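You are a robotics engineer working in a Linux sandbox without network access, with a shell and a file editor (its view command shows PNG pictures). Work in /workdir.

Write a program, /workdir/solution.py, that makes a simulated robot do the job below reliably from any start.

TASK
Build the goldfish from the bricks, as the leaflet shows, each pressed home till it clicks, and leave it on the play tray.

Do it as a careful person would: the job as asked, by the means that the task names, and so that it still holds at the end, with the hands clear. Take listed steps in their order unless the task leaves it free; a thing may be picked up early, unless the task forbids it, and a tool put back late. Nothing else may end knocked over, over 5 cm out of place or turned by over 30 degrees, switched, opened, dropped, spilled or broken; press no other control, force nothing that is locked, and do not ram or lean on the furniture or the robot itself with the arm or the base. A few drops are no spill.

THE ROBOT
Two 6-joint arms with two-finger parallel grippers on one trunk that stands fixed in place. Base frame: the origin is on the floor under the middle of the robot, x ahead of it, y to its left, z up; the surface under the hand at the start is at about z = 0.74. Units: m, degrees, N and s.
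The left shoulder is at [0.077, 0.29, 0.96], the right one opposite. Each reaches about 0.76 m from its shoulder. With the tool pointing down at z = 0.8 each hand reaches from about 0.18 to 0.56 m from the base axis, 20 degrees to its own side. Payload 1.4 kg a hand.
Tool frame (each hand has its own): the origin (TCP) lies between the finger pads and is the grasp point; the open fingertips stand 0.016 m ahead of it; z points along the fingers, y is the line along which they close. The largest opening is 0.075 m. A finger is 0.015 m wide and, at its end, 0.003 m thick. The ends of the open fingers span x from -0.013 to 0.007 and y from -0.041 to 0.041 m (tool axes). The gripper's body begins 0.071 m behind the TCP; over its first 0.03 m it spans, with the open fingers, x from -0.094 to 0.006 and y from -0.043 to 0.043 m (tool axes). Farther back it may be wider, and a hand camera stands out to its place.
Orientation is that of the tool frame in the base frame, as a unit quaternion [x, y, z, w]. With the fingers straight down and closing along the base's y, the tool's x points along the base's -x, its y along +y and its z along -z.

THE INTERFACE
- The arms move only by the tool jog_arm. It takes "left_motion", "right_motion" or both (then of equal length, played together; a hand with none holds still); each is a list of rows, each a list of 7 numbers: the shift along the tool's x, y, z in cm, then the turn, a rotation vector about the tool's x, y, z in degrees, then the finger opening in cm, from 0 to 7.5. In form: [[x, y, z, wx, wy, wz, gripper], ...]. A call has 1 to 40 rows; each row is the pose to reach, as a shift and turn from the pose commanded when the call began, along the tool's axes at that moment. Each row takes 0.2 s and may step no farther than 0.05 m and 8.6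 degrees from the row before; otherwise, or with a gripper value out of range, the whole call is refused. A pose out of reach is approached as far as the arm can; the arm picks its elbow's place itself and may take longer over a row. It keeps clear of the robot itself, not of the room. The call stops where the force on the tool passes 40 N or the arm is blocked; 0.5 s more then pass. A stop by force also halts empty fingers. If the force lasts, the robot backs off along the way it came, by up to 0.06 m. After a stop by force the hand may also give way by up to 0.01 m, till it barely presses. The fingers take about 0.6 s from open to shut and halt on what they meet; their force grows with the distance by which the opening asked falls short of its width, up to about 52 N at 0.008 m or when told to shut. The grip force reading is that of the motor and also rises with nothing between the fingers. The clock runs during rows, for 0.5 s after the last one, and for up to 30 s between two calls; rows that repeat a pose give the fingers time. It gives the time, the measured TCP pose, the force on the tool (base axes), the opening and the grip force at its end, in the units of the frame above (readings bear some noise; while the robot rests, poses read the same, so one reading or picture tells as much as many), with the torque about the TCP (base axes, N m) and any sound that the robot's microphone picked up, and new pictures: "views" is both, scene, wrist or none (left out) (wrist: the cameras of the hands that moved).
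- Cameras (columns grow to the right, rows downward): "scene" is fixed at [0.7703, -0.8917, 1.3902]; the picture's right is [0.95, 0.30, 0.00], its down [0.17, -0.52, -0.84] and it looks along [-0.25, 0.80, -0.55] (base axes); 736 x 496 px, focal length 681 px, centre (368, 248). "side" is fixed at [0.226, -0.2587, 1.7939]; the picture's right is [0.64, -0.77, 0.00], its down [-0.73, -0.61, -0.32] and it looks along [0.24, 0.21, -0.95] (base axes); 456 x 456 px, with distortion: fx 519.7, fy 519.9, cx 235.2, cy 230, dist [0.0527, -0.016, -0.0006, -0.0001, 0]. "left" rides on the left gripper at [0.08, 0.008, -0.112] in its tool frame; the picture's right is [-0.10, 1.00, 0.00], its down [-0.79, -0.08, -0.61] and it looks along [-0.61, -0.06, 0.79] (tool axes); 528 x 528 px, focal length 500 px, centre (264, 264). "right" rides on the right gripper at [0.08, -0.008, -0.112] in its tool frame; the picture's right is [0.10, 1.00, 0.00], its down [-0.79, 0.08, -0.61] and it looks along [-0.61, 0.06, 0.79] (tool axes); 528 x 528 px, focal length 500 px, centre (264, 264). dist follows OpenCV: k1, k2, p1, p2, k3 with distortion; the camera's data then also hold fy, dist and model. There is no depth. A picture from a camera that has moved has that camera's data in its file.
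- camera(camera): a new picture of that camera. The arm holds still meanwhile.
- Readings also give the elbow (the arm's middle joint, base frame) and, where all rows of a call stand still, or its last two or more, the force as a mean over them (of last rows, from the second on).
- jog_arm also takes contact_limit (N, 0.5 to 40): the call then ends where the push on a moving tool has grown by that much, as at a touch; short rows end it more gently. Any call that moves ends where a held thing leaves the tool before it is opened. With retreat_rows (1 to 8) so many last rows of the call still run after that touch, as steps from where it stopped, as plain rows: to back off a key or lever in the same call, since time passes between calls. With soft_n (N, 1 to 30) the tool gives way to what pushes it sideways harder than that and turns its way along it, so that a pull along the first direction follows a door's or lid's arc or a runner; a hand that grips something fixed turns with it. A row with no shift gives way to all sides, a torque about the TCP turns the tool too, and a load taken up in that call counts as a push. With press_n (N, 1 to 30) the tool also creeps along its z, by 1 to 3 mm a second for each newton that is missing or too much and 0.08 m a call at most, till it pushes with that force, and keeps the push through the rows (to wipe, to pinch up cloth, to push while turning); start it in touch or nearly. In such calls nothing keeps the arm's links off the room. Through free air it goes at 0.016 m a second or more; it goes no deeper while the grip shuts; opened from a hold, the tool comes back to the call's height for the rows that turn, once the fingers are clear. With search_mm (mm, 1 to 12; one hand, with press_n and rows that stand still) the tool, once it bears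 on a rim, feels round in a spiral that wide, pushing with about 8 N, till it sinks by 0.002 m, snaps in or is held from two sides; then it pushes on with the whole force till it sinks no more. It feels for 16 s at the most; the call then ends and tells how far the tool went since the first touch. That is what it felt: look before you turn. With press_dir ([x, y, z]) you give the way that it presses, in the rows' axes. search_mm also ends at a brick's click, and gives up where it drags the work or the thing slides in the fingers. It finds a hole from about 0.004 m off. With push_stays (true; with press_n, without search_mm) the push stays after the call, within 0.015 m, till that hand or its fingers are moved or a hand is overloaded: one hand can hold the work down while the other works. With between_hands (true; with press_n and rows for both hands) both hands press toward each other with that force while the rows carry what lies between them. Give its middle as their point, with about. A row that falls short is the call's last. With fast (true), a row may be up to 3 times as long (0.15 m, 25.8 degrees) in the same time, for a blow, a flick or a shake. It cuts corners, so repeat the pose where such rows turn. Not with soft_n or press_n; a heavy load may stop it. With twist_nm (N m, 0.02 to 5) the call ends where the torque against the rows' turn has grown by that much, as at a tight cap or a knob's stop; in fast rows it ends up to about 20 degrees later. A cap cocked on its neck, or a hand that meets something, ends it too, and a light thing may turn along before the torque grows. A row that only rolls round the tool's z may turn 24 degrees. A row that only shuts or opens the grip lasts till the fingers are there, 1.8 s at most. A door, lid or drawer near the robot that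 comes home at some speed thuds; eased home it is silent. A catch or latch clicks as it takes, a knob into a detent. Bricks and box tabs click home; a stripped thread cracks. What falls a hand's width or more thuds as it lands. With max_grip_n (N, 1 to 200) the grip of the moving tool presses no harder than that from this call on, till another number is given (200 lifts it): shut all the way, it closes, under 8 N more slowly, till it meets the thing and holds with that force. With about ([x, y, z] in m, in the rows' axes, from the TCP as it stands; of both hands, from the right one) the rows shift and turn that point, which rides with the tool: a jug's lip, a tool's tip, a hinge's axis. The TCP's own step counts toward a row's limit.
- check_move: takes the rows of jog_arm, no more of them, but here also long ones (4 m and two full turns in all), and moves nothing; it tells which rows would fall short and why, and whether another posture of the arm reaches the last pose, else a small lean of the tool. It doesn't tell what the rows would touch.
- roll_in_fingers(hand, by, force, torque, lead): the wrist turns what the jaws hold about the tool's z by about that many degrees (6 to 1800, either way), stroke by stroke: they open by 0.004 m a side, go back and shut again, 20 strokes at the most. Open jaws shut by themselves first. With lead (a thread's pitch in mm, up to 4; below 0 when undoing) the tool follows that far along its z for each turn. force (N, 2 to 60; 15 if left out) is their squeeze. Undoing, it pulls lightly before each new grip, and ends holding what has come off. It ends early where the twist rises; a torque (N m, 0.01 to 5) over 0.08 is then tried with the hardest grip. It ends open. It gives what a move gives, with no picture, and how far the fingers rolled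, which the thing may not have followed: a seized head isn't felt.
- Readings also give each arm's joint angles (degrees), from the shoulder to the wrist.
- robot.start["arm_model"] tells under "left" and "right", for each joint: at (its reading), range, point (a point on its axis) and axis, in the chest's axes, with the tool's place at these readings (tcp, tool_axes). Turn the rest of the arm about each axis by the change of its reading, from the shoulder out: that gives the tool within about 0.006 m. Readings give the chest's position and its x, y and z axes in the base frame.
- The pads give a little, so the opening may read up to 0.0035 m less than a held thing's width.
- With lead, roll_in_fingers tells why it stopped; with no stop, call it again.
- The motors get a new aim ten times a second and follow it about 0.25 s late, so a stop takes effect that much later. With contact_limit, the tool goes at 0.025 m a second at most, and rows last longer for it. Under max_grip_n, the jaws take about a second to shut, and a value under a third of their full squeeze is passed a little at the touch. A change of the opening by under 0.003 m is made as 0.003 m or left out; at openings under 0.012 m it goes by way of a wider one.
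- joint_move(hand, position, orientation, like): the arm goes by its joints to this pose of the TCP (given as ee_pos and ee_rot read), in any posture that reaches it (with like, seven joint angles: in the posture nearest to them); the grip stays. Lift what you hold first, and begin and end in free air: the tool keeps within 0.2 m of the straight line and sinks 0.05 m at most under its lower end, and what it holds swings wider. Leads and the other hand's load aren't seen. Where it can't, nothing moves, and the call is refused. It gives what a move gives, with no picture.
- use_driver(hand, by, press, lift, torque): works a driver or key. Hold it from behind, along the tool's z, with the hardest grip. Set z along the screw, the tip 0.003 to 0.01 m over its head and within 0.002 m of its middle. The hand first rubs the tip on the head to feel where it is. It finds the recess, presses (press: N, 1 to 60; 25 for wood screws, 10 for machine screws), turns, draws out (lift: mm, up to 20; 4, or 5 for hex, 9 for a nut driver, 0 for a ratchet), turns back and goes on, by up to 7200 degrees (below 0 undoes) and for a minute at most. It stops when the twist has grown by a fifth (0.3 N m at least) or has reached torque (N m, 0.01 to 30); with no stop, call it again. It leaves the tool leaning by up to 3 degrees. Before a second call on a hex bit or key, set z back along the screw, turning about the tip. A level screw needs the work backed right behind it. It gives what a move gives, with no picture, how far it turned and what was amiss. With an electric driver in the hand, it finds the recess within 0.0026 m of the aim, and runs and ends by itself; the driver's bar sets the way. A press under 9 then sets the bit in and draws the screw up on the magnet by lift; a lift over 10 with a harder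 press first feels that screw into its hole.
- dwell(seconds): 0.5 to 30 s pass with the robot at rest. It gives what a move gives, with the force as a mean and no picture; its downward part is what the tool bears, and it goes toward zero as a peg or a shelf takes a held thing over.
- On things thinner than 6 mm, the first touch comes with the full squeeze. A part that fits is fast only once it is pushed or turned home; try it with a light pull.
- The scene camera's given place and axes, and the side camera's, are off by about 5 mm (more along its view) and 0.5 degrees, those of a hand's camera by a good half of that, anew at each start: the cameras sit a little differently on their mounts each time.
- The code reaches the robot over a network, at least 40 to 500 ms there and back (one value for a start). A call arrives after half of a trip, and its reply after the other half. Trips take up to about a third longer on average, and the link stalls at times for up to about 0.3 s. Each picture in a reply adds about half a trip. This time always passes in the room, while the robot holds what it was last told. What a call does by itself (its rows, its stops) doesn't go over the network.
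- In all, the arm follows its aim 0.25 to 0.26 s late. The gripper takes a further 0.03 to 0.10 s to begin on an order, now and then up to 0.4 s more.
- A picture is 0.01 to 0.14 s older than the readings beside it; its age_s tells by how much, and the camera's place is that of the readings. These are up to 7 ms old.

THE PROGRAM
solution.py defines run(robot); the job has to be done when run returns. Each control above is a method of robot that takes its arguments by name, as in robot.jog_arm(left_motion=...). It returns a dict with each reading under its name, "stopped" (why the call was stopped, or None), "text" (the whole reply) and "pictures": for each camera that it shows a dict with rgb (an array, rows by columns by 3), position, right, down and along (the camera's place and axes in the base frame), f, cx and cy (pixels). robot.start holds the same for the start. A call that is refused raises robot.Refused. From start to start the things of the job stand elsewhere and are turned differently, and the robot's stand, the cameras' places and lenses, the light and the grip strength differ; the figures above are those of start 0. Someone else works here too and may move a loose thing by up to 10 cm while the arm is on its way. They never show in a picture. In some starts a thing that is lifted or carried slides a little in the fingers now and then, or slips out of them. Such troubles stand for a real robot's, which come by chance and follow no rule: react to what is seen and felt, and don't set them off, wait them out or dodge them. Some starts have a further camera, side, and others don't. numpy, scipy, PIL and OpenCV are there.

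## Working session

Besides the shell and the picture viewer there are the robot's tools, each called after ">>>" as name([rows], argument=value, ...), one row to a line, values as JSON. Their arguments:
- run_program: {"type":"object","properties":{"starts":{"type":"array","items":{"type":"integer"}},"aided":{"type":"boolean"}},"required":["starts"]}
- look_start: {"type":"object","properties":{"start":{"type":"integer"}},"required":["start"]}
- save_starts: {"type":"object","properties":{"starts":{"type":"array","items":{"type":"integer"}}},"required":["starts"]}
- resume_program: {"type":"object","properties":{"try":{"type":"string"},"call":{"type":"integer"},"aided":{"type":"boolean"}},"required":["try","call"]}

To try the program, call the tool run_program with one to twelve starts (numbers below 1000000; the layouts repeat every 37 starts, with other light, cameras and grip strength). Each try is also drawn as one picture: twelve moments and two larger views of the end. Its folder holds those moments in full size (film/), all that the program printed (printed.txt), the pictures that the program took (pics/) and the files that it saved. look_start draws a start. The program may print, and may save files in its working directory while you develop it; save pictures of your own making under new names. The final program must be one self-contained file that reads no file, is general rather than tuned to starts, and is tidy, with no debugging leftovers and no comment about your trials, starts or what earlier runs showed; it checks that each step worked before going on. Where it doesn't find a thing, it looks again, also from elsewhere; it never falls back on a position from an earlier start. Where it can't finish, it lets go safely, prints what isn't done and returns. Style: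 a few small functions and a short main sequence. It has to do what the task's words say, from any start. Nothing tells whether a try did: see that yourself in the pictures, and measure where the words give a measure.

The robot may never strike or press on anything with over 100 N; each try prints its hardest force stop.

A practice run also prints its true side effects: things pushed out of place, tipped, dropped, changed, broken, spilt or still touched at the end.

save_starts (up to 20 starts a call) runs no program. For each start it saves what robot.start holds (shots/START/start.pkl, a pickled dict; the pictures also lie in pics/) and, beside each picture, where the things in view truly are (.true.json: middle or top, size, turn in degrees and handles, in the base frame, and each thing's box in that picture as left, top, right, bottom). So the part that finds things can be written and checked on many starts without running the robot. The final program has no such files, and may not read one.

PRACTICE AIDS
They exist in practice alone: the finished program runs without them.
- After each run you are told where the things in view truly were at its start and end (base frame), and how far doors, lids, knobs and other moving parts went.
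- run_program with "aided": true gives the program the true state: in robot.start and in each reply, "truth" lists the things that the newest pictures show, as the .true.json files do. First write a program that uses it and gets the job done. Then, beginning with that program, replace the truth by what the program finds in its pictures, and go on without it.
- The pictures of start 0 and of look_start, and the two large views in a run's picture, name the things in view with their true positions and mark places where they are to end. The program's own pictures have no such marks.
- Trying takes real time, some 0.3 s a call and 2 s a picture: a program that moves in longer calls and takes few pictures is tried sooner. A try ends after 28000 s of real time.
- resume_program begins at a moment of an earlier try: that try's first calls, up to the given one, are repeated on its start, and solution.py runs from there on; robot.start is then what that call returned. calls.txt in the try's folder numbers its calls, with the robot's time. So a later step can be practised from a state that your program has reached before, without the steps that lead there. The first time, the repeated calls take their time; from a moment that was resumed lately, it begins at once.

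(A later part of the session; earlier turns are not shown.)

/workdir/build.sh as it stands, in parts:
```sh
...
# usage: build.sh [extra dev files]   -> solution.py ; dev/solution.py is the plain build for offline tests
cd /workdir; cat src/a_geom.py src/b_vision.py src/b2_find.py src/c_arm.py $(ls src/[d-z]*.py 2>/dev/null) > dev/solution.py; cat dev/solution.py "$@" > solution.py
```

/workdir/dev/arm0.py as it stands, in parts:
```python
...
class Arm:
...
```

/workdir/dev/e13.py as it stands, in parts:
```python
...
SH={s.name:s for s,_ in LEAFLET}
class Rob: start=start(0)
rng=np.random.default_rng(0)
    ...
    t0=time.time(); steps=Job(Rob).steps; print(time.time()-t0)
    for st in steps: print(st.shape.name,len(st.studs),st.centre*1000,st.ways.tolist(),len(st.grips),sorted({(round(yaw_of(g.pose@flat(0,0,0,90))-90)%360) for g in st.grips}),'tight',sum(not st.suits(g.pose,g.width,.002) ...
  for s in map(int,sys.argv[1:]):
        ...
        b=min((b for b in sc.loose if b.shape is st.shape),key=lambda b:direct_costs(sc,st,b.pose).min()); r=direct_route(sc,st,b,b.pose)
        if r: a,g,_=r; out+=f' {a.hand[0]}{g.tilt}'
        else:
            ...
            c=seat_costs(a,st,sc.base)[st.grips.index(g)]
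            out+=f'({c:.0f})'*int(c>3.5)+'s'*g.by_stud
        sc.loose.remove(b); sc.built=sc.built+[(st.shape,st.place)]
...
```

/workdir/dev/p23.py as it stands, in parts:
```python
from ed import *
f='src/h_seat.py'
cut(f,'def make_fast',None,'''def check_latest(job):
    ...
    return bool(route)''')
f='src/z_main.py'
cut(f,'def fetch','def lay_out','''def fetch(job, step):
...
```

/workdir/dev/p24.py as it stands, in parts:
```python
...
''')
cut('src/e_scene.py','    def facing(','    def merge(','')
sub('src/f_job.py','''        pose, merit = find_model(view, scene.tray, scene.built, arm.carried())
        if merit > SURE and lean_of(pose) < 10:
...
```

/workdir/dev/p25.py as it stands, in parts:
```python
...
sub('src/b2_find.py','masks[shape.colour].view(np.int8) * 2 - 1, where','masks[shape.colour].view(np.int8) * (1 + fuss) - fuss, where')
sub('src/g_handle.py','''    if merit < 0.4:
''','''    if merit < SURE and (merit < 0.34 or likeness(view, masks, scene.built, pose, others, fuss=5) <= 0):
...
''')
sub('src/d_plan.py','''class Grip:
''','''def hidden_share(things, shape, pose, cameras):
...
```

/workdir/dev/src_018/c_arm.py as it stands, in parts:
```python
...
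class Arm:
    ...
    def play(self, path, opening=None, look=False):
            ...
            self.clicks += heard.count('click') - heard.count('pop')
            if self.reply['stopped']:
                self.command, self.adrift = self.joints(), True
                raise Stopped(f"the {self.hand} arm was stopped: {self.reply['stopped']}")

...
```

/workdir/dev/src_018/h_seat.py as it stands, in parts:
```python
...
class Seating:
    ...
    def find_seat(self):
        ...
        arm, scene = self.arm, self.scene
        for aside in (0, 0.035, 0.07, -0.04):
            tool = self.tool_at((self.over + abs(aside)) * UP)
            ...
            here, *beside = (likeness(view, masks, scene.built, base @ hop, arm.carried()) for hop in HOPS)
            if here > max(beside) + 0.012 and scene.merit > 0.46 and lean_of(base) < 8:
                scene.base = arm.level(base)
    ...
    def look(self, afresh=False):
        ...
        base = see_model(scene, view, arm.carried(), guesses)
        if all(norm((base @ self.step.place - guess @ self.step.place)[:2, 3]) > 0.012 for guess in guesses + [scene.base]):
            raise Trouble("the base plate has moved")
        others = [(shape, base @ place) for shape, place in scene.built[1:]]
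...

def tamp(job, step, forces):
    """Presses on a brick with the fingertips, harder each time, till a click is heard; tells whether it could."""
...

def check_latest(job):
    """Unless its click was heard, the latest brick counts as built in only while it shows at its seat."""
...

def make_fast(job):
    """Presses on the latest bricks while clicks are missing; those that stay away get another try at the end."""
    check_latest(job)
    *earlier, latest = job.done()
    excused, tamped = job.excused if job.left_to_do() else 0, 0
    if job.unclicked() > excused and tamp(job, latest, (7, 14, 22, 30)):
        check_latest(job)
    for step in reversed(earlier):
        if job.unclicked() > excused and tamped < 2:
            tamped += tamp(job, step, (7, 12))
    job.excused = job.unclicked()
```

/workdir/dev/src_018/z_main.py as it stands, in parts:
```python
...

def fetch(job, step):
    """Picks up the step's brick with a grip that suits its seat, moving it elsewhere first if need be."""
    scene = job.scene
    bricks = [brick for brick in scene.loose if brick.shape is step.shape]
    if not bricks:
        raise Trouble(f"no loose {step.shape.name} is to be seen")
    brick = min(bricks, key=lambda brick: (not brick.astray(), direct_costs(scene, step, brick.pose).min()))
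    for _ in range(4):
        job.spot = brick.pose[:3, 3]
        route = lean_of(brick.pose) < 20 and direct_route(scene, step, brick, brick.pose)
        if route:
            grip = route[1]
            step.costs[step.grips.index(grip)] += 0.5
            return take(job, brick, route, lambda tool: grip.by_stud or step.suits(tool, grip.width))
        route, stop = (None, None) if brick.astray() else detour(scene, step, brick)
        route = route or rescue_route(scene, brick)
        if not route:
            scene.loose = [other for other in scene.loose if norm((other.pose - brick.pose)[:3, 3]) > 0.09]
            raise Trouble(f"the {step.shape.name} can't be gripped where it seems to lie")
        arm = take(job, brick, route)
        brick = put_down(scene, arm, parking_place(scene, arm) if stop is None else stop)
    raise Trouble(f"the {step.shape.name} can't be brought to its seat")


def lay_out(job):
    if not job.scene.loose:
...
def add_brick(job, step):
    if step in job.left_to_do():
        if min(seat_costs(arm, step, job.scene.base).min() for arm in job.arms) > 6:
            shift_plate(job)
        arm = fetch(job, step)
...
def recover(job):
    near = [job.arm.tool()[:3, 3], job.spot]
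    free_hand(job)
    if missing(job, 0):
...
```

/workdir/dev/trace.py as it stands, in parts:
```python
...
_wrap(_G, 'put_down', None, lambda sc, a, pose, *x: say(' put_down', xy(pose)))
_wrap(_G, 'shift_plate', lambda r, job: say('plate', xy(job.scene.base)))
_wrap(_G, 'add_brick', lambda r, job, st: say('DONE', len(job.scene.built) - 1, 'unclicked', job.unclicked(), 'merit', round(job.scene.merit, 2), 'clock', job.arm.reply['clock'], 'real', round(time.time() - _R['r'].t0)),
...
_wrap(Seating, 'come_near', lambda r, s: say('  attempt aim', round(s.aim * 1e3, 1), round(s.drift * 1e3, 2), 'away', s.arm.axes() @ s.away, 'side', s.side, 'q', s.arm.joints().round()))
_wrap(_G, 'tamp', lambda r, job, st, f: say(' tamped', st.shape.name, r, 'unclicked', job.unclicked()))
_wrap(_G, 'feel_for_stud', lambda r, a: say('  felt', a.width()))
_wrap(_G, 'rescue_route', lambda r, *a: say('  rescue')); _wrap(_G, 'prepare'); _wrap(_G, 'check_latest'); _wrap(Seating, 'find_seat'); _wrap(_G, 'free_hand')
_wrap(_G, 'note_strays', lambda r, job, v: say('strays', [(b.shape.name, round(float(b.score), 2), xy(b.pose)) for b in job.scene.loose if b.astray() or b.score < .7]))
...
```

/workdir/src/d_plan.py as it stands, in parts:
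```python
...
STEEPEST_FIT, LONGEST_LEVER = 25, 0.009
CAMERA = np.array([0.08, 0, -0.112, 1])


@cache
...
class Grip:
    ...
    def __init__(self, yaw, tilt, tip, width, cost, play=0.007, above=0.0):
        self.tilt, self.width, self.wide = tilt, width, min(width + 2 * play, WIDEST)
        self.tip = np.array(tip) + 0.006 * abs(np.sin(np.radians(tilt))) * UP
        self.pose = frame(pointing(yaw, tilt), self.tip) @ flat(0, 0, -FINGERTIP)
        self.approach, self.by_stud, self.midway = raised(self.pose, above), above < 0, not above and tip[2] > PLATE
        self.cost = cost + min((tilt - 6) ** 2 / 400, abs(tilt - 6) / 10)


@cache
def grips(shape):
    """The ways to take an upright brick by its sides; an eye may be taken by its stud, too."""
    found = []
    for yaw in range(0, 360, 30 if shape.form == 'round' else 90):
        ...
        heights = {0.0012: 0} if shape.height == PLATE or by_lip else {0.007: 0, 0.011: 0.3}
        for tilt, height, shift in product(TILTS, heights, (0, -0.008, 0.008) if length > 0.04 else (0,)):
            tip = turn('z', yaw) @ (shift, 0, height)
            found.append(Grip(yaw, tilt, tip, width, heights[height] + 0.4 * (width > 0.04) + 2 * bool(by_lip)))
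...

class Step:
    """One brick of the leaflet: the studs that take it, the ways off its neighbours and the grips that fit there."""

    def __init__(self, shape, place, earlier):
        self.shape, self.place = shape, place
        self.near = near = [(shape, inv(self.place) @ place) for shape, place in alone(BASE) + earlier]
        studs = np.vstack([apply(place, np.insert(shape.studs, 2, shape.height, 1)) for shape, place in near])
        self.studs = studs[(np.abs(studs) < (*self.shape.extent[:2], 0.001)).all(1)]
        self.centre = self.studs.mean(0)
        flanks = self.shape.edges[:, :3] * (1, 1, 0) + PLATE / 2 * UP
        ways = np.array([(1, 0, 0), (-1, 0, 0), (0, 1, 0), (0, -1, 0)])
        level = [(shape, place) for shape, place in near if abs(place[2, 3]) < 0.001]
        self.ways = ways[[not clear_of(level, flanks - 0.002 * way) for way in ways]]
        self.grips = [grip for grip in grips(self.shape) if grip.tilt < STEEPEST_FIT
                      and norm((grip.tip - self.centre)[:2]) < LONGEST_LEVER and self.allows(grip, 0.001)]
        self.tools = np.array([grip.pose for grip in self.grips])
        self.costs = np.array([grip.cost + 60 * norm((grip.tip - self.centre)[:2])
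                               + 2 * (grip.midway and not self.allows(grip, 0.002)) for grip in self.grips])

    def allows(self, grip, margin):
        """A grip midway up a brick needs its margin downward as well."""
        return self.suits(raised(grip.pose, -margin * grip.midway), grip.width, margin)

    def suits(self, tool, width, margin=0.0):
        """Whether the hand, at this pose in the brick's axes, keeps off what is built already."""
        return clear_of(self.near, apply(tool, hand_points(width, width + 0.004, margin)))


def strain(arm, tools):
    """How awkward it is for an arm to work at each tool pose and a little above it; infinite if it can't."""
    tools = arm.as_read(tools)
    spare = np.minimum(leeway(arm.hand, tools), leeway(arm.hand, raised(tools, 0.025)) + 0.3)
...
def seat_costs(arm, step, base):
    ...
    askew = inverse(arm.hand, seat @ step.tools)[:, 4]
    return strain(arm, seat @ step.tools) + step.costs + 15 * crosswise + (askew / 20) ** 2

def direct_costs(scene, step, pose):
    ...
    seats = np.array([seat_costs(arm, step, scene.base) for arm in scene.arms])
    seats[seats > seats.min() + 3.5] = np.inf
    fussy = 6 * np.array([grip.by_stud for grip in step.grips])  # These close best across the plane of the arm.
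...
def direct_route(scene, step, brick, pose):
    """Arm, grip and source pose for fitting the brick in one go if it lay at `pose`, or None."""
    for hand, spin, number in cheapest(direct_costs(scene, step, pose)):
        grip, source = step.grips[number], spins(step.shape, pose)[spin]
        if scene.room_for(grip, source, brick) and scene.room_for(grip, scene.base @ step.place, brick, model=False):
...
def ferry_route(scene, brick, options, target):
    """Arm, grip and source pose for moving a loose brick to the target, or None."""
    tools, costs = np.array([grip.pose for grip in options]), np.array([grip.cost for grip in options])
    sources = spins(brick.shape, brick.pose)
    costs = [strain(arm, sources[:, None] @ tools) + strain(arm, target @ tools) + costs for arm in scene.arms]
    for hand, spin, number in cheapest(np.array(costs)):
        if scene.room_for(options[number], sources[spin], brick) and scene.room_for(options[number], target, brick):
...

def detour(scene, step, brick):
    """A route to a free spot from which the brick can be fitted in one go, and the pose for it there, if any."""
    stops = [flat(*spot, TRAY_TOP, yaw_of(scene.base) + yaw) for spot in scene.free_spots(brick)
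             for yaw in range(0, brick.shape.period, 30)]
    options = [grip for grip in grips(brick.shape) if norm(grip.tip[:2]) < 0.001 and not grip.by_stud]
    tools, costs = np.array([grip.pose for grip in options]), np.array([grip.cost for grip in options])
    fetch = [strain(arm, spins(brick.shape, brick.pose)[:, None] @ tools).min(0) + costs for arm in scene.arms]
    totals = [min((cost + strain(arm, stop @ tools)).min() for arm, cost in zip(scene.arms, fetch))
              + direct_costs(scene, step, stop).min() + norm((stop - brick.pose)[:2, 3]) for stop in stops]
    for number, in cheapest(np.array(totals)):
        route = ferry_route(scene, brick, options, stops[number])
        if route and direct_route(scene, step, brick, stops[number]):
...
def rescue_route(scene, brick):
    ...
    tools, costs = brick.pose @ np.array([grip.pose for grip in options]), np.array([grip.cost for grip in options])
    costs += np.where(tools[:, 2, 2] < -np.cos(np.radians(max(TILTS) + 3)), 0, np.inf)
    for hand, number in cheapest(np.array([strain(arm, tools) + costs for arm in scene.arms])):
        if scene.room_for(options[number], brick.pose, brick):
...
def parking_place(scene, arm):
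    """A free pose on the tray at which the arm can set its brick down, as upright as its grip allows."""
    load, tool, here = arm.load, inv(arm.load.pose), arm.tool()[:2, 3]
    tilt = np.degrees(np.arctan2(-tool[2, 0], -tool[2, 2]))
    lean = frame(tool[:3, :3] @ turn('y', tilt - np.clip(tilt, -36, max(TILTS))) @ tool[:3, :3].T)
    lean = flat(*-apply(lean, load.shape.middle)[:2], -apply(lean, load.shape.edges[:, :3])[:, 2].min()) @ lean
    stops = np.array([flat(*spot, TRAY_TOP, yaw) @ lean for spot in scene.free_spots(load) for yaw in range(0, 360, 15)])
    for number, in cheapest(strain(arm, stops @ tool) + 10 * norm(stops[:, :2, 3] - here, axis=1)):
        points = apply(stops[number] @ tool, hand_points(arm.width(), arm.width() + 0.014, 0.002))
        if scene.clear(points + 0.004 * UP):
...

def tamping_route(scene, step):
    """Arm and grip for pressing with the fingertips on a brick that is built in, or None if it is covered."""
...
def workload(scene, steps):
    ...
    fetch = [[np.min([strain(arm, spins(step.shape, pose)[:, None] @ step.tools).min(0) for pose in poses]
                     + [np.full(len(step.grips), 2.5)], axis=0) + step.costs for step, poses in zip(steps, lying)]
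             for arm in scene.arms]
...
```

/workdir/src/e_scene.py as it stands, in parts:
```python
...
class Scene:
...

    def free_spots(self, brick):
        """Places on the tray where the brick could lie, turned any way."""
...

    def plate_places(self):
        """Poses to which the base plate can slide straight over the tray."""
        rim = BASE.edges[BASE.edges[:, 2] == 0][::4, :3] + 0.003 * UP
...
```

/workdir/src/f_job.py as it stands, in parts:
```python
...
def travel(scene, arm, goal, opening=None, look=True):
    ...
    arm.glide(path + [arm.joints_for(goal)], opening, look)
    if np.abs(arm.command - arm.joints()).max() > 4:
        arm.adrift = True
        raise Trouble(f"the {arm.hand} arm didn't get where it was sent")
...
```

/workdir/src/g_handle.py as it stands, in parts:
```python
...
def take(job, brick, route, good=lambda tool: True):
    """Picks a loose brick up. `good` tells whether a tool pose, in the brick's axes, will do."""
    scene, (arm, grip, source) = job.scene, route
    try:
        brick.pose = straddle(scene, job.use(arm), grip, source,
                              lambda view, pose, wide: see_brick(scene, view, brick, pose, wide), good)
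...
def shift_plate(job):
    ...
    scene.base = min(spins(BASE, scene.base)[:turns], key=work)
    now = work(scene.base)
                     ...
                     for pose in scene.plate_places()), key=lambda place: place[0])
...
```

```bash
cd /workdir/dev && cat > p26.py <<'E'
from ed import *
P='src/d_plan.py'
sub(P,'''CAMERA = np.array([0.08, 0, -0.112, 1])
''','''CAMERA = np.array([0.08, 0, -0.112, 1])
TAIL_ROOT = -0.058  # Along the base plate. Beyond it the tail overhangs, and a hard push would prise it off.
''')
sub(P,'''        self.tilt, self.width, self.wide = tilt, width, min(width + 2 * play, WIDEST)
''','''        self.yaw, self.tilt, self.width, self.wide = yaw, tilt, width, min(width + 2 * play, WIDEST)
''')
sub(P,'''        for tilt, height, shift in product(TILTS, heights, (0, -0.008, 0.008) if length > 0.04 else (0,)):
''','''        shifts = (0, -0.008, 0.008) if length > 0.04 else (0, -0.002, 0.002) if length < 0.02 else (0,)
        for tilt, height, shift in product(TILTS, heights, shifts):
''')
cut(P,'class Step:','    def allows(','''class Step:
    """One brick of the leaflet: the studs that take it, the ways off its neighbours and the grips that fit there."""

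    def __init__(self, shape, place, earlier):
        self.shape, self.place, self.tries = shape, place, 0
        self.near = [(other, inv(place) @ pose) for other, pose in alone(BASE) + earlier]
        studs = np.vstack([apply(pose, np.insert(other.studs, 2, other.height, 1)) for other, pose in self.near])
        self.studs = studs[(np.abs(studs) < (*shape.extent[:2], 0.001)).all(1)]
        overhang = max(TAIL_ROOT - apply(place, self.studs.mean(0))[0], 0)
        self.centre = self.studs.mean(0) + overhang * place[0, :3]
        top = (*self.centre[:2].clip(shape.studs.min(0), shape.studs.max(0)), shape.height + STUD_HEIGHT + 0.001)
        self.pressing_spots = apply(place, np.array([top] + [(shape.extent[0], 0, PLATE + 0.009)] * bool(overhang)))
        flanks = shape.edges[:, :3] * (1, 1, 0) + PLATE / 2 * UP
        ways = np.array([(1, 0, 0), (-1, 0, 0), (0, 1, 0), (0, -1, 0)])
        level = [(other, pose) for other, pose in self.near if abs(pose[2, 3]) < 0.001]
        self.ways = ways[[not clear_of(level, flanks - 0.002 * way) for way in ways]]
        self.grips = [grip for grip in grips(shape) if grip.tilt < STEEPEST_FIT
                      and self.lever(grip) < LONGEST_LEVER and self.allows(grip, 0.001)]
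        self.tools = np.array([grip.pose for grip in self.grips])
        self.drawbacks = np.array([60 * self.lever(grip) + self.tightness(grip) for grip in self.grips])

    def costs(self):
        return self.drawbacks + [grip.cost for grip in self.grips]

    def lever(self, grip):
        return norm((grip.tip - self.centre)[:2])

    def tightness(self, grip):
        return sum(cost for margin, cost in ((0.002, 2), (0.003, 0.7)) if grip.midway and not self.allows(grip, margin))

''')
sub(P,'+ step.costs + 15 * crosswise','+ step.costs() + 15 * crosswise')
sub(P,'axis=0) + step.costs for step','axis=0) + step.costs() for step')
sub(P,'seats[seats > seats.min() + 3.5] = np.inf','seats[seats > seats.min() + max(3.5, 1.5 * step.tries)] = np.inf')
sub(P,'''    for hand, spin, number in cheapest(direct_costs(scene, step, pose)):
''','''    blind = blindness(scene, brick, pose, spins(step.shape, pose)[:, None] @ step.tools)
    for hand, spin, number in cheapest(direct_costs(scene, step, pose) + np.where(blind < 5, blind, np.inf)):
''')
sub(P,'''    sources = spins(brick.shape, brick.pose)
    costs = [strain(arm''','''    sources = spins(brick.shape, brick.pose)
    costs = costs + blindness(scene, brick, brick.pose, sources[:, None] @ tools)
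    costs = [strain(arm''')
cut(P,'def detour(','    for number, in cheapest(np.array(totals)):','''def detour(scene, step, brick):
    """A route to a free spot from which the brick can be fitted in one go, and the pose for it there, if any."""
    stops, cramped = scene.free_places(brick, yaw_of(scene.base) + np.arange(0, brick.shape.period, 30))
    options = [grip for grip in grips(brick.shape) if norm(grip.tip[:2]) < 0.001 and not grip.by_stud]
    tools, costs = np.array([grip.pose for grip in options]), np.array([grip.cost for grip in options])
    sources = spins(brick.shape, brick.pose)[:, None] @ tools
    blind = blindness(scene, brick, brick.pose, sources)
    fetch = [(strain(arm, sources) + blind).min(0) + costs for arm in scene.arms]
    totals = [min((cost + strain(arm, stop @ tools)).min() for arm, cost in zip(scene.arms, fetch))
              + direct_costs(scene, step, stop).min() + norm((stop - brick.pose)[:2, 3]) for stop in stops]
''')
sub(P,'cheapest(np.array(totals)):','cheapest(totals + cramped):')
sub(P,'''    costs += np.where(tools[:, 2, 2] < -np.cos(np.radians(max(TILTS) + 3)), 0, np.inf)
''','''    steep = tools[:, 2, 2] < -np.cos(np.radians(max(TILTS) + 3))
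    costs += np.where(steep, blindness(scene, brick, brick.pose, tools), np.inf)
''')
sub(P,'''    stops = np.array([flat(*spot, TRAY_TOP, yaw) @ lean for spot in scene.free_spots(load) for yaw in range(0, 360, 15)])
    for number, in cheapest(strain(arm, stops @ tool) + 10 * norm(stops[:, :2, 3] - here, axis=1)):
''','''    stops, cramped = scene.free_places(load, range(0, 360, 15))
    far = 4 * norm(stops[:, :3, 3] - here, axis=1) + 12 * norm(stops[:, :3, 3] - ROOT[arm.hand], axis=1)
    stops = stops @ lean
    for number, in cheapest(strain(arm, stops @ tool) + far + cramped):
''')
sub(P,'arm.tool()[:2, 3]\n','arm.tool()[:3, 3]\n')
cut(P,'def tamping_route(','    tools, costs = np.array([grip.pose for grip in options]), np.array([grip.cost for grip in options])\n    for hand, number in cheapest(np.array([strain(arm, scene.base @ tools) + costs','''def tamping_route(scene, spot):
    """Arm and grip for pressing with the fingertips on a spot of the model, or None if it is covered."""
    options = [Grip(yaw, tilt, spot, 0.0, 0, 0.0023, 0.005) for yaw in range(0, 360, 30) for tilt in TILTS[1:6]]
''')
cut('src/e_scene.py','    def free_spots(','    def plate_places(','''    def free_places(self, brick, yaws):
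        """Poses on the tray where the brick could lie, turned any way, and a cost for those that are cramped."""
        radius, things = norm(brick.shape.extent[:2]), self.things(brick)
        ends = TRAY_HALF - radius - 0.022
        spots = apply(self.tray, np.mgrid[-1:1:25j, -1:1:9j, 0:1].reshape(3, -1).T * (*ends, 0))
        disc = np.vstack([circle(0, 0, 0.003, share * radius + 0.008, 16)[:, :3] for share in (0, 0.5, 1)])
        spots = [spot for spot in spots if clear_of(things, spot + disc, 0.003)]
        poses = np.reshape([flat(*spot[:2], TRAY_TOP, yaw) for spot in spots for yaw in yaws], (-1, 4, 4))
        return poses, np.repeat([not clear_of(things, spot + disc, 0.013) for spot in spots], len(yaws))

''')
F='src/f_job.py'
sub(F,'''    if np.abs(arm.command - arm.joints()).max() > 4:
''','''    short = untwist(inv(forward(arm.hand, arm.command)) @ arm.reading())
    if norm(short[:3]) > 0.025 or norm(short[3:]) > 0.1:
''')
sub('src/c_arm.py','''            if self.reply['stopped']:
                self.command, self.adrift = self.joints(), True
                raise Stopped(f"the {self.hand} arm was stopped: {self.reply['stopped']}")''','''            if self.reply['stopped'] or 'out of reach' in self.reply['text']:
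                self.command, self.adrift = self.joints(), True
                raise Stopped(f"the {self.hand} arm was stopped: {self.reply['stopped'] or 'out of reach'}")''')
sub('src/g_handle.py','route = cost < now - 4 and','route = cost < now - 4 - len(job.done()) / 2 and')
H='src/h_seat.py'
sub(H,'for aside in (0, 0.035, 0.07, -0.04):','for aside, lead in ((0, 0.012), (0.035, 0.009), (0.07, 0.006), (-0.04, 0.006), (0.1, 0.005)):')
sub(H,'if here > max(beside) + 0.012 and scene.merit > 0.46 and','if here > max(beside) + lead and scene.merit > SURE and')
sub(H,'''        if all(norm((base @ self.step.place - guess @ self.step.place)[:2, 3]) > 0.012 for guess in guesses + [scene.base]):
''','''        moves = [(base - guess)[:3] @ self.step.place[:, 3] @ base[:3, :2] for guess in guesses + [scene.base]]
        if (np.abs(moves) > (0.012, 0.02)).any(1).all():
''')
cut(H,'def tamp(','def check_latest(','''def tamp(job, spot):
    """Presses on a spot with the fingertips, harder each time, till no click is missing; tells whether it could."""
    route, before = tamping_route(job.scene, spot), job.unclicked()
    if route:
        arm, grip = route
        reach_model(job, arm, grip)
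        out, _, up = arm.axes() @ (job.scene.base @ grip.pose - arm.tool())[:3, 3]
        arm.bear(apply(arm.tool(), FINGERTIP * UP), (out, up - 0.002), (0, -3))
        tool = arm.tool()
        for force in (7, 14, 22, 30) if spot[0] > TAIL_ROOT else (7, 14):
            if job.excused < job.unclicked() <= before:
                arm.press(tool, apply(tool, FINGERTIP * UP), force)
        arm.relax()
        arm.move(raised(arm.tool(), 0.035), look=True)
    return bool(route)


''')
cut(H,'def make_fast(',None,'''def make_fast(job):
    """Presses on the latest bricks while clicks are missing; those that stay away get another try at the end."""
    check_latest(job)
    job.excused, tamped = job.excused if job.left_to_do() else 0, 0
    for spot in (spot for step in reversed(job.done()) for spot in step.pressing_spots):
        if job.unclicked() > job.excused and tamped < 4 and tamp(job, spot):
            tamped += 1
            if tamped == 1:
                check_latest(job)
    job.excused = job.unclicked()
''')
Z='src/z_main.py'
cut(Z,'def fetch(','def lay_out(','''def fetch(job, step):
    """Picks up the step's brick with a grip that suits its seat, moving it elsewhere first if need be."""
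    scene = job.scene
    bricks = [brick for brick in scene.loose if brick.shape is step.shape]
    if not bricks:
        raise Trouble(f"no loose {step.shape.name} is to be seen")
    brick = min(bricks, key=lambda brick: (not brick.astray(), direct_costs(scene, step, brick.pose).min()))
    for _ in range(4):
        job.spot = brick.pose[:3, 3]
        route = lean_of(brick.pose) < 20 and direct_route(scene, step, brick, brick.pose)
        if route:
            grip = route[1]
            return take(job, brick, route, lambda tool: grip.by_stud or step.suits(tool, grip.width))
        route, stop = (None, None) if brick.astray() else detour(scene, step, brick)
        if not route and (brick.astray() or step.tries > 1):
            route = rescue_route(scene, brick)
        if not route:
            scene.loose = [other for other in scene.loose if norm((other.pose - brick.pose)[:3, 3]) > 0.09]
            raise Trouble(f"the {step.shape.name} can't be fetched from where it seems to lie")
        arm = take(job, brick, route)
        brick = put_down(scene, arm, parking_place(scene, arm) if stop is None else stop)
    raise Trouble(f"the {step.shape.name} can't be brought to its seat")


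''')
sub(Z,'''    if step in job.left_to_do():
''','''    if step in job.left_to_do():
        step.tries += 1
''')
sub('src/g_handle.py','''    """Picks a loose brick up. `good` tells whether a tool pose, in the brick's axes, will do."""
    scene, (arm, grip, source) = job.scene, route
''','''    """Picks a loose brick up. `good` tells whether a tool pose, in the brick's axes, will do."""
    scene, (arm, grip, source) = job.scene, route
    grip.wear(grips(brick.shape))
''')
sub('src/g_handle.py','''    arm, grip = route
    reach_model(job, arm, grip)
    arm.grip(0)''','''    arm, grip = route
    grip.wear(plate_grips())
    reach_model(job, arm, grip)
    arm.grip(0)''')
sub(P,'''        self.cost = cost + min((tilt - 6) ** 2 / 400, abs(tilt - 6) / 10)
''','''        self.cost = cost + min((tilt - 6) ** 2 / 400, abs(tilt - 6) / 10)

    def wear(self, options):
        """Makes this grip and those like it dearer, so that a fresh try tends to go another way."""
        for grip in [self] + [option for option in options if option.yaw == self.yaw]:
            grip.cost += 0.35
''')
E
python p26.py; cd ..; ./build.sh dev/tap.py dev/trace.py dev/short.py; cd dev; sed -i 's/st.costs.min()/st.costs().min()/' e13.py; sed -i "s/lambda r, job, st, f: say(' tamped', st.shape.name, r/lambda r, job, spot: r and say(' tamped', (spot[:2] \/ PITCH + (5, 3)).round(1), round(spot[2] * 1000), r/" trace.py; python e13.py; (timeout 550 python e13.py 0 3 5 6 13 16 > o0 &  timeout 550 python e13.py 20 24 29 36 9 21 > o1; wait; cat o0 o1)
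```

```text
1.0193305015563965
green 2x2 round brick 4 [0. 0. 0.] [] 144 [0, 30, 60, 90, 120, 150, 180, 210, 240, 270, 300, 330] tight 0 0.3
light blue 2x3 brick 6 [0. 0. 0.] [] 96 [0, 90, 180, 270] tight 0 0.0
green 2x2 round plate 4 [0. 0. 0.] [] 24 [0, 90, 180, 270] tight 0 0.0
white 2x4 plate 6 [8. 0. 0.] [[1, 0, 0]] 24 [0, 180] tight 0 0.0
orange 2x4 brick 8 [0. 0. 0.] [] 96 [0, 90, 180, 270] tight 0 0.0
orange 2x3 brick 4 [-8.  0.  0.] [[1, 0, 0]] 44 [0, 180] tight 1 0.0
yellow 2x4 plate 4 [0. 0. 0.] [] 12 [90, 270] tight 0 0.4
orange 2x4 plate 6 [8. 0. 0.] [[-1, 0, 0]] 24 [0, 180] tight 0 0.0
orange 2x3 plate 4 [-8.  0.  0.] [[1, 0, 0]] 24 [0, 180] tight 1 0.0
orange 2x2 sloped brick 4 [ 0. -0. -0.] [] 24 [0, 180] tight 0 0.0
orange 2x2 brick 4 [ 0.  0. -0.] [[1, 0, 0]] 20 [0, 180] tight 1 0.3
red 2x2 sloped brick 4 [ 6.  0. -0.] [[-1, 0, 0]] 24 [0, 180] tight 0 0.4
white 1x2 brick 2 [ 0.  0. -0.] [[0, -1, 0]] 21 [90, 270] tight 3 0.2
black 1x1 round brick 1 [ 0.  0. -0.] [[1, 0, 0]] 49 [0, 30, 90, 150, 180, 210, 270, 330] tight 12 0.2
black 1x1 round brick 1 [ 0.  0. -0.] [[1, 0, 0], [0, 1, 0]] 16 [0, 90, 180, 270] tight 10 1.7
red 2x3 sloped brick 6 [0. 0. 0.] [] 72 [0, 180] tight 0 0.0
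orange 2x2 sloped brick 4 [0. 0. 0.] [[1, 0, 0]] 20 [0, 180] tight 1 0.0
0 w 22 22 [ 0.47 -0.09]  r9 [r30>r16] r2 l23 l23 r9 r2 [l23>r2] [r42>r2] r2 r9 l16 [l9>r16] r-5 [r23>r2]s [l30>r2] [l23>r9] 0 9
3 w 13 13 [ 0.38 -0.01]  l-5 r23 r2 l2 l2 r9 r2 [l16>l2] [l23>l2] r2 r9 l2 l2 l2 [l23>r2]s [l16>l2] l2 0 5
5 w 501 31 [0.52 0.04]  l23 l9 l23 [r16>l23] r23 l9 l16 r23 l23 l23 l16 [r16>r23] [r30>l16] [r30>l16] [r36>l2]s [r9>l23] [r9>l16] 0 9
6 w 649 46 [0.51 0.04]  [l30>l23] l16 l23 FAIL r23 l16 l16 r-12(7) l16 l23 l23 [r9>r-12](5) [r23>l16] [r23>l16] [r23>l9]s [r9>l23] [r9>l16] 0 10
13 w 23 23 [ 0.48 -0.03]  r2 [r36>r23] r9 l23 l16 r9 r2 [l23>l16] FAIL r9 r9 l9 [l9>r23] r23 [r30>r2]s [l30>l23] [l16>r16] 0 9
16 w 11 11 [0.43 0.06]  l16 l23 l23 l2 l2 [r16>l16] r23 l2 l16 l2 r23 l2 l2 l2 l2s l-5 [l36>l2] 0 4
20 w 29 29 [ 0.46 -0.07]  r-5 [r30>r2] r2 l23 [l30>r2] r2 r2 [l42>r16] [l42>r9] r2 r2 [l42>r-12] l-5 l-5 [l9>r16](4)s [l42>r9] [l30>l-12] 0 11
24 w 27 27 [ 0.47 -0.12]  r9 [r36>r2] r9 [l9>r2] l23 [r23>r2] r9 l23 [r42>r2] [r16>r2] r2 [l9>r9] r23 r2 r9s [l36>r2] [l16>r2] 0 11
29 w 16 16 [0.46 0.01]  r9 [l30>l2] r2 l2 l9 r9 r9 [l23>l9] [l23>l2] l9 r9 l16 l16 l16 l2s [l23>l9] r16 0 5
36 w 35 35 [ 0.49 -0.01]  r2 [l42>l16] r9 l16 l23 [r23>r23] r23 [l36>r16] [l36>l16] [r23>r16] r23 [l30>r9] l23 l16 l9s [l30>l23] [l-5>l16] 0 11
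9 w 20 20 [0.47 0.04]  r9 [l36>l2] r2 l2 l16 r16 r16 [l30>l9] [l30>l2] r9 r16 l16 l16 l-5 l2s [l30>l9] [l16>l9] 0 7
21 w 20 20 [ 0.42 -0.13]  r-5 r23 r2 l23 [l2>r2] r2 r2 [l30>r2] [r42>r2] r2 r2 [l9>r9] l23 r2 r16(4)s [l30>r2] l23 0 7
```

```bash
cd /workdir/dev && cat > e53.py <<'E'
"""planner-only run of the real main loop"""
from common import *
import solution as S, e13
from solution import *
out=[]; G={}
def take(job,b,route,good=None):
    a,g,src=route; g.wear(grips(b.shape)); job.scene.loose.remove(b); G['true'].remove(b); job.arm=a
    a.load=Brick(b.shape,inv(g.pose)); a.reply={**a.reply,a.hand+'_ee_pos':(src@g.pose)[:3,3]}; G['g']=g
    bl=blindness(job.scene,b,src,(src@g.pose)[None])[0]
    out.append(('R' if g not in grips(b.shape) else '')+f'{a.hand[0]}{g.tilt}'+'s'*g.by_stud+f'b{bl:.0f}'*int(bl>2)); return a
def put_down(sc,a,pose):
    b=Brick(a.load.shape,on_table(pose)); a.load=None; sc.loose.append(b); G['true'].append(b); out.append('>'); return b
class Seating:
    def __init__(s,sc,a,st): c=seat_costs(a,st,sc.base)[st.grips.index(G['g'])]-.7; out.append(f'({c:.0f})'*int(c>3.5)+' '); a.load=None
    def finish(s): pass
class Done(Exception): pass
pr=S.plate_route
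def plate_route(sc,t):
    r=pr(sc,t)
    if r: G['t']=t
    return r
def reach_model(job,a,g): raise Done
sp=S.shift_plate
def shift_plate(job):
    try: sp(job)
    except Done:
        sc=job.scene; sc.base=min(spins(BASE,G['t'])[:2 if len(sc.built)==1 else 1],key=workload(sc,job.left_to_do())); out.append('SHIFT ')
def recover(job): job.scene.loose=list(G['true']); out.append(f'!{len(job.done())+1} '); shift_plate(job)
for k in 'take put_down Seating plate_route reach_model shift_plate recover'.split(): setattr(S,k,globals()[k])
S.let_go=S.make_fast=lambda *a:None; S.print=lambda *a:None
stir=float(sys.argv[1]); rng=e13.rng=np.random.default_rng(int(stir*100))
for s in map(int,sys.argv[2:]):
    grips.cache_clear(); odd_grips.cache_clear(); plate_grips.cache_clear()
    job=e13.job_of(s); sc=job.scene; job.ready=True; G['true']=list(sc.loose); out.clear(); t=time.time(); shift_plate(job); ok=True
    while ok and job.left_to_do():
        st=job.next_step()
        if rng.random()<stir:
            b=[b for b in sc.loose if b.shape is st.shape][0]
            for _ in range(50):
                p=frame(pos=turn('z',rng.uniform(0,360))@(rng.uniform(.04,.1),0,0))@b.pose@flat(0,0,0,rng.uniform(-30,30)); pts=apply(p,b.shape.edges[:,:3])
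                if sc.on_tray(pts,.012) and clear_of(sc.things(b),pts,.006): b.pose=p; out.append('~'); break
        ok=persist(job,S.add_brick,st)
    print(s,'OK' if ok else 'FAILED',''.join(out),round(time.time()-t),flush=True)
E
(timeout 570 python e53.py 0 $(seq 0 2 36) > o0 &  timeout 570 python e53.py 0 $(seq 1 2 36) > o1; wait; cat o0 o1 | grep '!\|FAIL\|b[0-9]\|([5-9]\|([1-9][0-9]'; cat o0 o1 | wc -l)
```

```text
31 OK SHIFT l36>l16 l9 l23 r9>l16 r9>l23 l-5 l23 l23 l-5 l-5 l36>l-5 r9>l-5(6) r9>l2 r2>l2 r16>l2s r9>l-5 r9>l-5  9
33 OK SHIFT l23 l2 l9 r30>l2 r23 l2 l16 l9 l2 l2 l23 r23 r16>l2 r23>l2 r30>l2s l9 l9b3  4
37
```

```bash
cd /workdir/dev && (for s in 0.3 0.31; do timeout 280 python e53.py $s $(seq 0 2 36); done > o0 &  for s in 0.3 0.31; do timeout 280 python e53.py $s $(seq 1 2 36); done > o1; wait; cat o0 o1 | grep '!\|FAIL\|b[4-9]\|b1\|([5-9]\|([1-9][0-9]'; cat o0 o1 | wc -l)
```

```text
5 OK SHIFT l23 l16 l9>r23 r42b12>l16 ~r30>r23 l16 l23 ~SHIFT r16 l23 ~r16 l16 r23>r9 r36>l-5 r36>l2 ~r16>l2s ~r9>r23 ~l2  8
33Traceback (most recent call last):
  File "/workdir/dev/solution.py", line 1838, in persist
    action(job, *details)
    ~~~~~~^^^^^^^^^^^^^^^
  File "/workdir/dev/solution.py", line 1801, in add_brick
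    arm = fetch(job, step)
  File "/workdir/dev/solution.py", line 1784, in fetch
    raise Trouble(f"the {step.shape.name} can't be fetched from where it seems to lie")
solution.Trouble: the orange 2x3 plate can't be fetched from where it seems to lie

During handling of the above exception, another exception occurred:

Traceback (most recent call last):
  File "/workdir/dev/e53.py", line 42, in <module>
    ok=persist(job,S.add_brick,st)
  File "/workdir/dev/solution.py", line 1840, in persist
    except (Trouble, job.robot.Refused) as trouble:
                     ^^^^^^^^^^^^^^^^^
AttributeError: type object 'Rob' has no attribute 'Refused'
Traceback (most recent call last):
  File "/workdir/dev/solution.py", line 1838, in persist
    action(job, *details)
    ~~~~~~^^^^^^^^^^^^^^^
  File "/workdir/dev/solution.py", line 1801, in add_brick
    arm = fetch(job, step)
  File "/workdir/dev/solution.py", line 1784, in fetch
    raise Trouble(f"the {step.shape.name} can't be fetched from where it seems to lie")
solution.Trouble: the orange 2x3 plate can't be fetched from where it seems to lie

During handling of the above exception, another exception occurred:

Traceback (most recent call last):
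  File "/workdir/dev/e53.py", line 42, in <module>
    ok=persist(job,S.add_brick,st)
  File "/workdir/dev/solution.py", line 1840, in persist
    except (Trouble, job.robot.Refused) as trouble:
                     ^^^^^^^^^^^^^^^^^
AttributeError: type object 'Rob' has no attribute 'Refused'
Traceback (most recent call last):
  File "/workdir/dev/solution.py", line 1838, in persist
    action(job, *details)
    ~~~~~~^^^^^^^^^^^^^^^
  File "/workdir/dev/solution.py", line 1801, in add_brick
    arm = fetch(job, step)
  File "/workdir/dev/solution.py", line 1784, in fetch
    raise Trouble(f"the {step.shape.name} can't be fetched from where it seems to lie")
solution.Trouble: the orange 2x2 sloped brick can't be fetched from where it seems to lie

During handling of the above exception, another exception occurred:

Traceback (most recent call last):
  File "/workdir/dev/e53.py", line 42, in <module>
    ok=persist(job,S.add_brick,st)
  File "/workdir/dev/solution.py", line 1840, in persist
    except (Trouble, job.robot.Refused) as trouble:
                     ^^^^^^^^^^^^^^^^^
AttributeError: type object 'Rob' has no attribute 'Refused'
```

```bash
cd /workdir/dev && sed -i 's/class Rob: start=start(0)/class Rob: start=start(0); Refused=KeyError/' e13.py && (for s in 0.3 0.31; do timeout 280 python e53.py $s $(seq 0 2 36); done > o0 &  for s in 0.3 0.31; do timeout 280 python e53.py $s $(seq 1 2 36); done > o1; wait; cat o0 o1 | grep '!\|FAIL\|b[4-9]\|b1\|([5-9]\|([1-9][0-9]'; cat o0 o1 | wc -l)
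```

```text
8 OK l-5 l16 l16 l2 l2 r16 r23 l2 ~l16 l2 l23 l2 ~l2 l2 l2s l2 ~!17 Rl28>l9>l2  18
5 OK SHIFT l23 l16 l9>r23 r42b12>l16 ~r30>r23 l16 l23 ~SHIFT r16 l23 ~r16 l16 r23>r9 r36>l-5 r36>l2 ~r16>l2s ~r9>r23 ~l2  9
9 FAILED r9 l36>l2 ~r9 l2 l16 r16 r16 l30>l9 ~!9 !9 !9 !9 !9 !9 !9 !9 !9 !9 !9  29
31 OK SHIFT l30>l-5 l2 ~l30>l16 !4 Rr4>Rr4>Rr12>Rr4>!4 Rr12>Rr4>Rr12>Rr-4>!4 Rr-4>Rr4>Rr4>Rr12>!4 r23(8) r23 ~l2 ~l16 ~r23 l2 l-5 l30>l2 r9>r16 r9>l2 r2>l2 r16>l2s ~l16 r9>l2  13
35 OK r9 l36>l9 r2 l9 ~l16 r16 ~r16 l23>l16 ~!9 Rl28>l2 r16 r16 l23 l16 l16 l2s ~l30>l16 l9  9
13 FAILED r9 r42>l16 r2 l16 l23 ~r30>r16 r16 l36>r9 ~!9 !9 !9 !9 !9 !9 !9 !9 !9 !9 !9  24
31 OK SHIFT ~l36>l16 r16 ~l16 r16 r23 ~l16>l-12 l23>l-12 l23(4) r16 ~l-12 l36>r23 r9>l23(6) ~r16 r16 r16s(4) r2>r23 r16  6
74
```

```bash
cd /workdir/dev && cat > e54.py <<'E'
from common import *
from solution import *
from e13 import job_of
import solution as S
# reach map for rescue, per shape
for s in (9,13):
  job=job_of(s); sc=job.scene; print(s,'tray',sc.tray[:2,3],yaw_of(sc.tray)); sc.loose=[]; sc.base=flat(0,0,TRAY_TOP)
  for sh in (LEAFLET[8][0],LEAFLET[4][0]):
    print(sh.name)
    for y in (0.11,0.09,0.07,0.04):
        row=''
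        for x in np.arange(-.28,.281,.04):
            n=0
            for yaw in range(0,180,20):
                b=Brick(sh,sc.tray@flat(x,y,0,yaw)); n+=bool(rescue_route(sc,b))
            row+=str(n)+' '
        print('  ',y,row, (sc.tray@flat(0,y,0))[:2,3])
E
timeout 500 python e54.py; grep -h "moved\|Someone\|someone" ../runs/018*/*.txt | head; ls ../runs/018_start446
```

```text
9 tray [0.53 0.03] -97.0
orange 2x3 plate
   0.11 9 9 9 9 9 9 9 9 9 9 9 9 9 9 9  [0.64 0.02]
   0.09 9 9 9 9 9 9 9 9 9 9 9 9 9 9 9  [0.62 0.02]
   0.07 9 9 9 9 9 9 9 9 9 9 9 9 9 9 9  [0.6  0.03]
   0.04 9 9 9 9 9 9 9 9 9 9 9 9 9 9 9  [0.57 0.03]
orange 2x4 brick
   0.11 9 9 9 9 9 9 9 9 9 9 9 9 9 9 9  [0.64 0.02]
   0.09 9 9 9 9 9 9 9 9 9 9 9 9 9 9 9  [0.62 0.02]
   0.07 9 9 9 9 9 9 9 9 9 9 9 9 9 9 9  [0.6  0.03]
   0.04 9 9 9 9 9 9 9 9 9 9 9 9 9 9 9  [0.57 0.03]
13 tray [ 0.55 -0.02] -86.0
orange 2x3 plate
   0.11 9 9 9 9 9 9 9 9 7 9 9 9 9 9 9  [ 0.66 -0.02]
   0.09 9 9 9 9 9 9 9 9 9 9 9 9 9 9 9  [ 0.64 -0.02]
   0.07 9 9 9 9 9 9 9 9 9 9 9 9 9 9 9  [ 0.62 -0.02]
   0.04 9 9 9 9 9 9 9 9 9 9 9 9 9 9 9  [ 0.59 -0.02]
orange 2x4 brick
   0.11 9 9 9 9 9 9 9 9 8 9 9 9 9 9 9  [ 0.66 -0.02]
   0.09 9 9 9 9 9 9 9 9 9 9 9 9 9 9 9  [ 0.64 -0.02]
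   0.07 9 9 9 9 9 9 9 9 9 9 9 9 9 9 9  [ 0.62 -0.02]
   0.04 9 9 9 9 9 9 9 9 9 9 9 9 9 9 9  [ 0.59 -0.02]
Setback: the base plate has moved
180 TROUBLE in look the base plate has moved
calls.txt
film
film.png
log.pkl
pics
printed.txt
solution.py
trace.txt
```

```bash
cd /workdir/dev && cat >> e53.py <<'E'
    if not ok or out.count('>')>22 or ''.join(out).count('!')>2:
        sc=job.scene if not ok else G['snap']; im=np.full((400,700,3),200,np.uint8)
        def px(p): return np.int32(np.c_[350-p[:,1]*1000,720-p[:,0]*1000])
        cv2.polylines(im,[px(apply(sc.tray,TRAY_CORNERS))],True,0)
        if not ok: sc.loose=G['true']
        for sh,p in sc.things(): cv2.fillConvexPoly(im,cv2.convexHull(px(apply(p,sh.corners))),{'red':(200,0,0),'orange':(255,140,0),'yellow':(255,230,0),'green':(0,150,0),'light blue':(100,180,255),'blue':(0,0,200),'white':(255,255,255),'black':(0,0,0)}[sh.colour])
        sheet([im],1,f'/tmp/f_{s}.png')
E
sed -i "s/^def recover(job): job.scene.loose=list(G\['true'\]);/import copy\ndef recover(job): job.scene.loose=list(G['true']); G['snap']=copy.copy(job.scene); G['snap'].loose=list(G['true']); G['snap'].built=list(job.scene.built);/" e53.py; (timeout 280 python e53.py 0.3 $(seq 1 2 31) > o0 & timeout 280 python e53.py 0.31 $(seq 1 2 13) > o1; wait); ls /tmp/f_*; python -c "
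from common import *
sheet([cv2.imread(f)[...,::-1] for f in sorted(glob.glob('/tmp/f_*'))],2)"
```

```text
/tmp/f_13.png
/tmp/f_31.png
/tmp/f_9.png
```

View /workdir/dev/v.png

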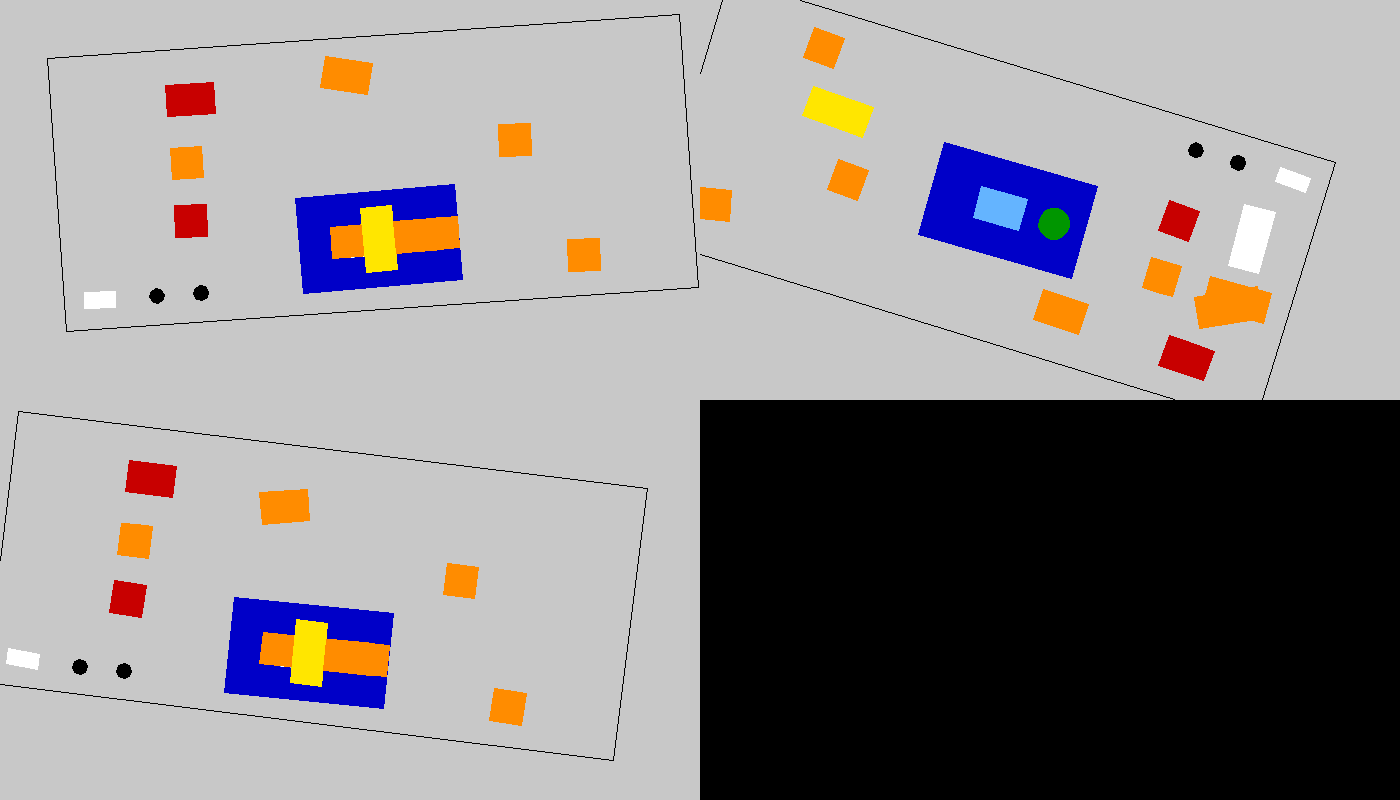

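```bash
cd /workdir/dev && cat > p27.py <<'E'
from ed import *
P='src/d_plan.py'; Z='src/z_main.py'; H='src/g_handle.py'
sub(P,'self.tries = shape','self.balks = shape')
sub(P,'max(3.5, 1.5 * step.tries)','max(3.5, 2.5 * step.balks)')
sub(Z,'        step.tries += 1\n','')
sub(Z,'''        if not route and (brick.astray() or step.tries > 1):
            route = rescue_route(scene, brick)
''','''        step.balks += not (route or brick.astray())
        if not route and (brick.astray() or step.balks > 1):
            route = rescue_route(scene, brick) or make_room(job, brick)
''')
sub(H,'''def shift_plate(job):
    """Slides the base plate over the tray if the arms can work on it much better elsewhere."""
''','''def shift_plate(job, needed=np.empty((0, 3))):
    """Slides the base plate over the tray, off the needed points, or if the arms can work on it much better elsewhere."""
''')
sub(H,'now = work(scene.base)\n','now = np.inf if len(needed) else work(scene.base)\n')
sub(H,'scene.plate_places())','scene.plate_places(needed))')
sub('src/e_scene.py','''    def plate_places(self):
        """Poses to which the base plate can slide straight over the tray."""''','''    def plate_places(self, needed):
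        """Poses to which the base plate can slide straight over the tray, with the model off the needed points."""''')
sub('src/e_scene.py','''            if self.on_tray(apply(way[0], BASE.corners), 0.018) \\
''','''            if self.on_tray(apply(way[0], BASE.corners), 0.018) and clear_of(self.built, apply(inv(way[0]), needed), 0.02) \\
''')
open('/workdir/'+H,'a').write('''

def make_room(job, brick):
    """Moves away what keeps the hand from a brick; returns a route for picking that up, or None."""
    scene, route = job.scene, rescue_route(Scene(job.arms, job.scene.tray, np.eye(4)), brick)
    if not route:
        return None
    needed = apply(brick.pose @ route[1].pose, hand_points(route[1].width, route[1].wide, 0.002))
    for other in list(scene.loose):
        route = other is not brick and not clear_of([(other.shape, other.pose)], needed) and rescue_route(scene, other)
        if route:
            arm = take(job, other, route)
            put_down(scene, arm, parking_place(scene, arm))
    if not clear_of(scene.built, apply(inv(scene.base), needed)):
        shift_plate(job, needed)
    return rescue_route(scene, brick)
''')
sub('dev/e53.py','def shift_plate(job):\n    try: sp(job)','def shift_plate(job,*a):\n    try: sp(job,*a)')
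sub('dev/trace.py',"lambda r, job: say('plate'","lambda r, job, *a: say('plate'")
sub('dev/trace.py',"_wrap(_G, 'prepare');","_wrap(_G, 'make_room', None, lambda *a: say('MAKE ROOM')); _wrap(_G, 'prepare');")
E
python p27.py; cd ..; ./build.sh dev/tap.py dev/trace.py dev/short.py; cd dev; sed -i 's/plate_places()/plate_places(np.empty((0,3)))/' e13.py e30.py; rm /tmp/f_*; (timeout 280 python e53.py 0.3 $(seq 1 2 31) > o0 & timeout 280 python e53.py 0.31 $(seq 1 2 13) > o1; timeout 400 python e53.py 0.6 $(seq 0 36) >> o1; wait;  cat o0 o1 | grep '!\|FAIL\|b[4-9]\|b1\|([5-9]\|([1-9][0-9]'; cat o0 o1 | wc -l)
```

```text
5 OK SHIFT l23 l16 l9>r23 r42b12>l16 ~r30>r23 l16 l23 ~SHIFT r16 l23 ~r16 l16 r23>r9 r36>l-5 r36>l2 ~r16>l2s ~r9>r23 ~l2  8
9 FAILED r9 l36>l2 ~r9 l2 l16 r16 r16 l30>l9 ~!9 !9 !9 !9 !9 !9 !9 !9 !9 !9 !9  31
31 OK SHIFT l30>l-5 l2 ~l30>l16 !4 Rr4>Rr4>r23(7) r23 ~l2 ~l16 ~r23 l2 l-5 l30>l2 r9>r16 r9>l2 r2>l2 r16>l2s ~l16 r9>l2  10
13 OK r9 r42>l16 r2 l16 l23 ~r30>r16 r16 l36>r9 ~!9 SHIFT Rl44>r23 ~!10 SHIFT Rr36>Rr4>Rr12>Rr4>!10 SHIFT r23 r23 SHIFT l9>r9 l9>r2 l9>r2 l9>r2s l30>r9 l16>r9  26
5 OK SHIFT l23 ~l9 ~l16>r23 r23>l23 r23 l9 ~l16 ~r36>l23 ~l16 l23 ~l16 ~r36>l23(5) ~r16>l16 r36>l16 r42>l9s ~l23 ~r23>l9  9
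31 OK SHIFT l36>l16 l-5 ~l36>l16 r9>l23 ~r9>l23 ~l-5 ~l42>l-5 l23(4) ~l16 ~l30b7>l-5 ~!11 Rl44>l-5 r9>l-12(4) ~r9>l-5 ~r9>l-5 ~r9>l2s ~l23(4) r9>l-5  13
36 FAILED r9 ~r36>l16 ~r9 l16 ~l23 ~r23>r16 r16 ~l23 ~!9 !9 !9 !9 !9 !9 !9 !9 !9 !9 !9  39
60
```

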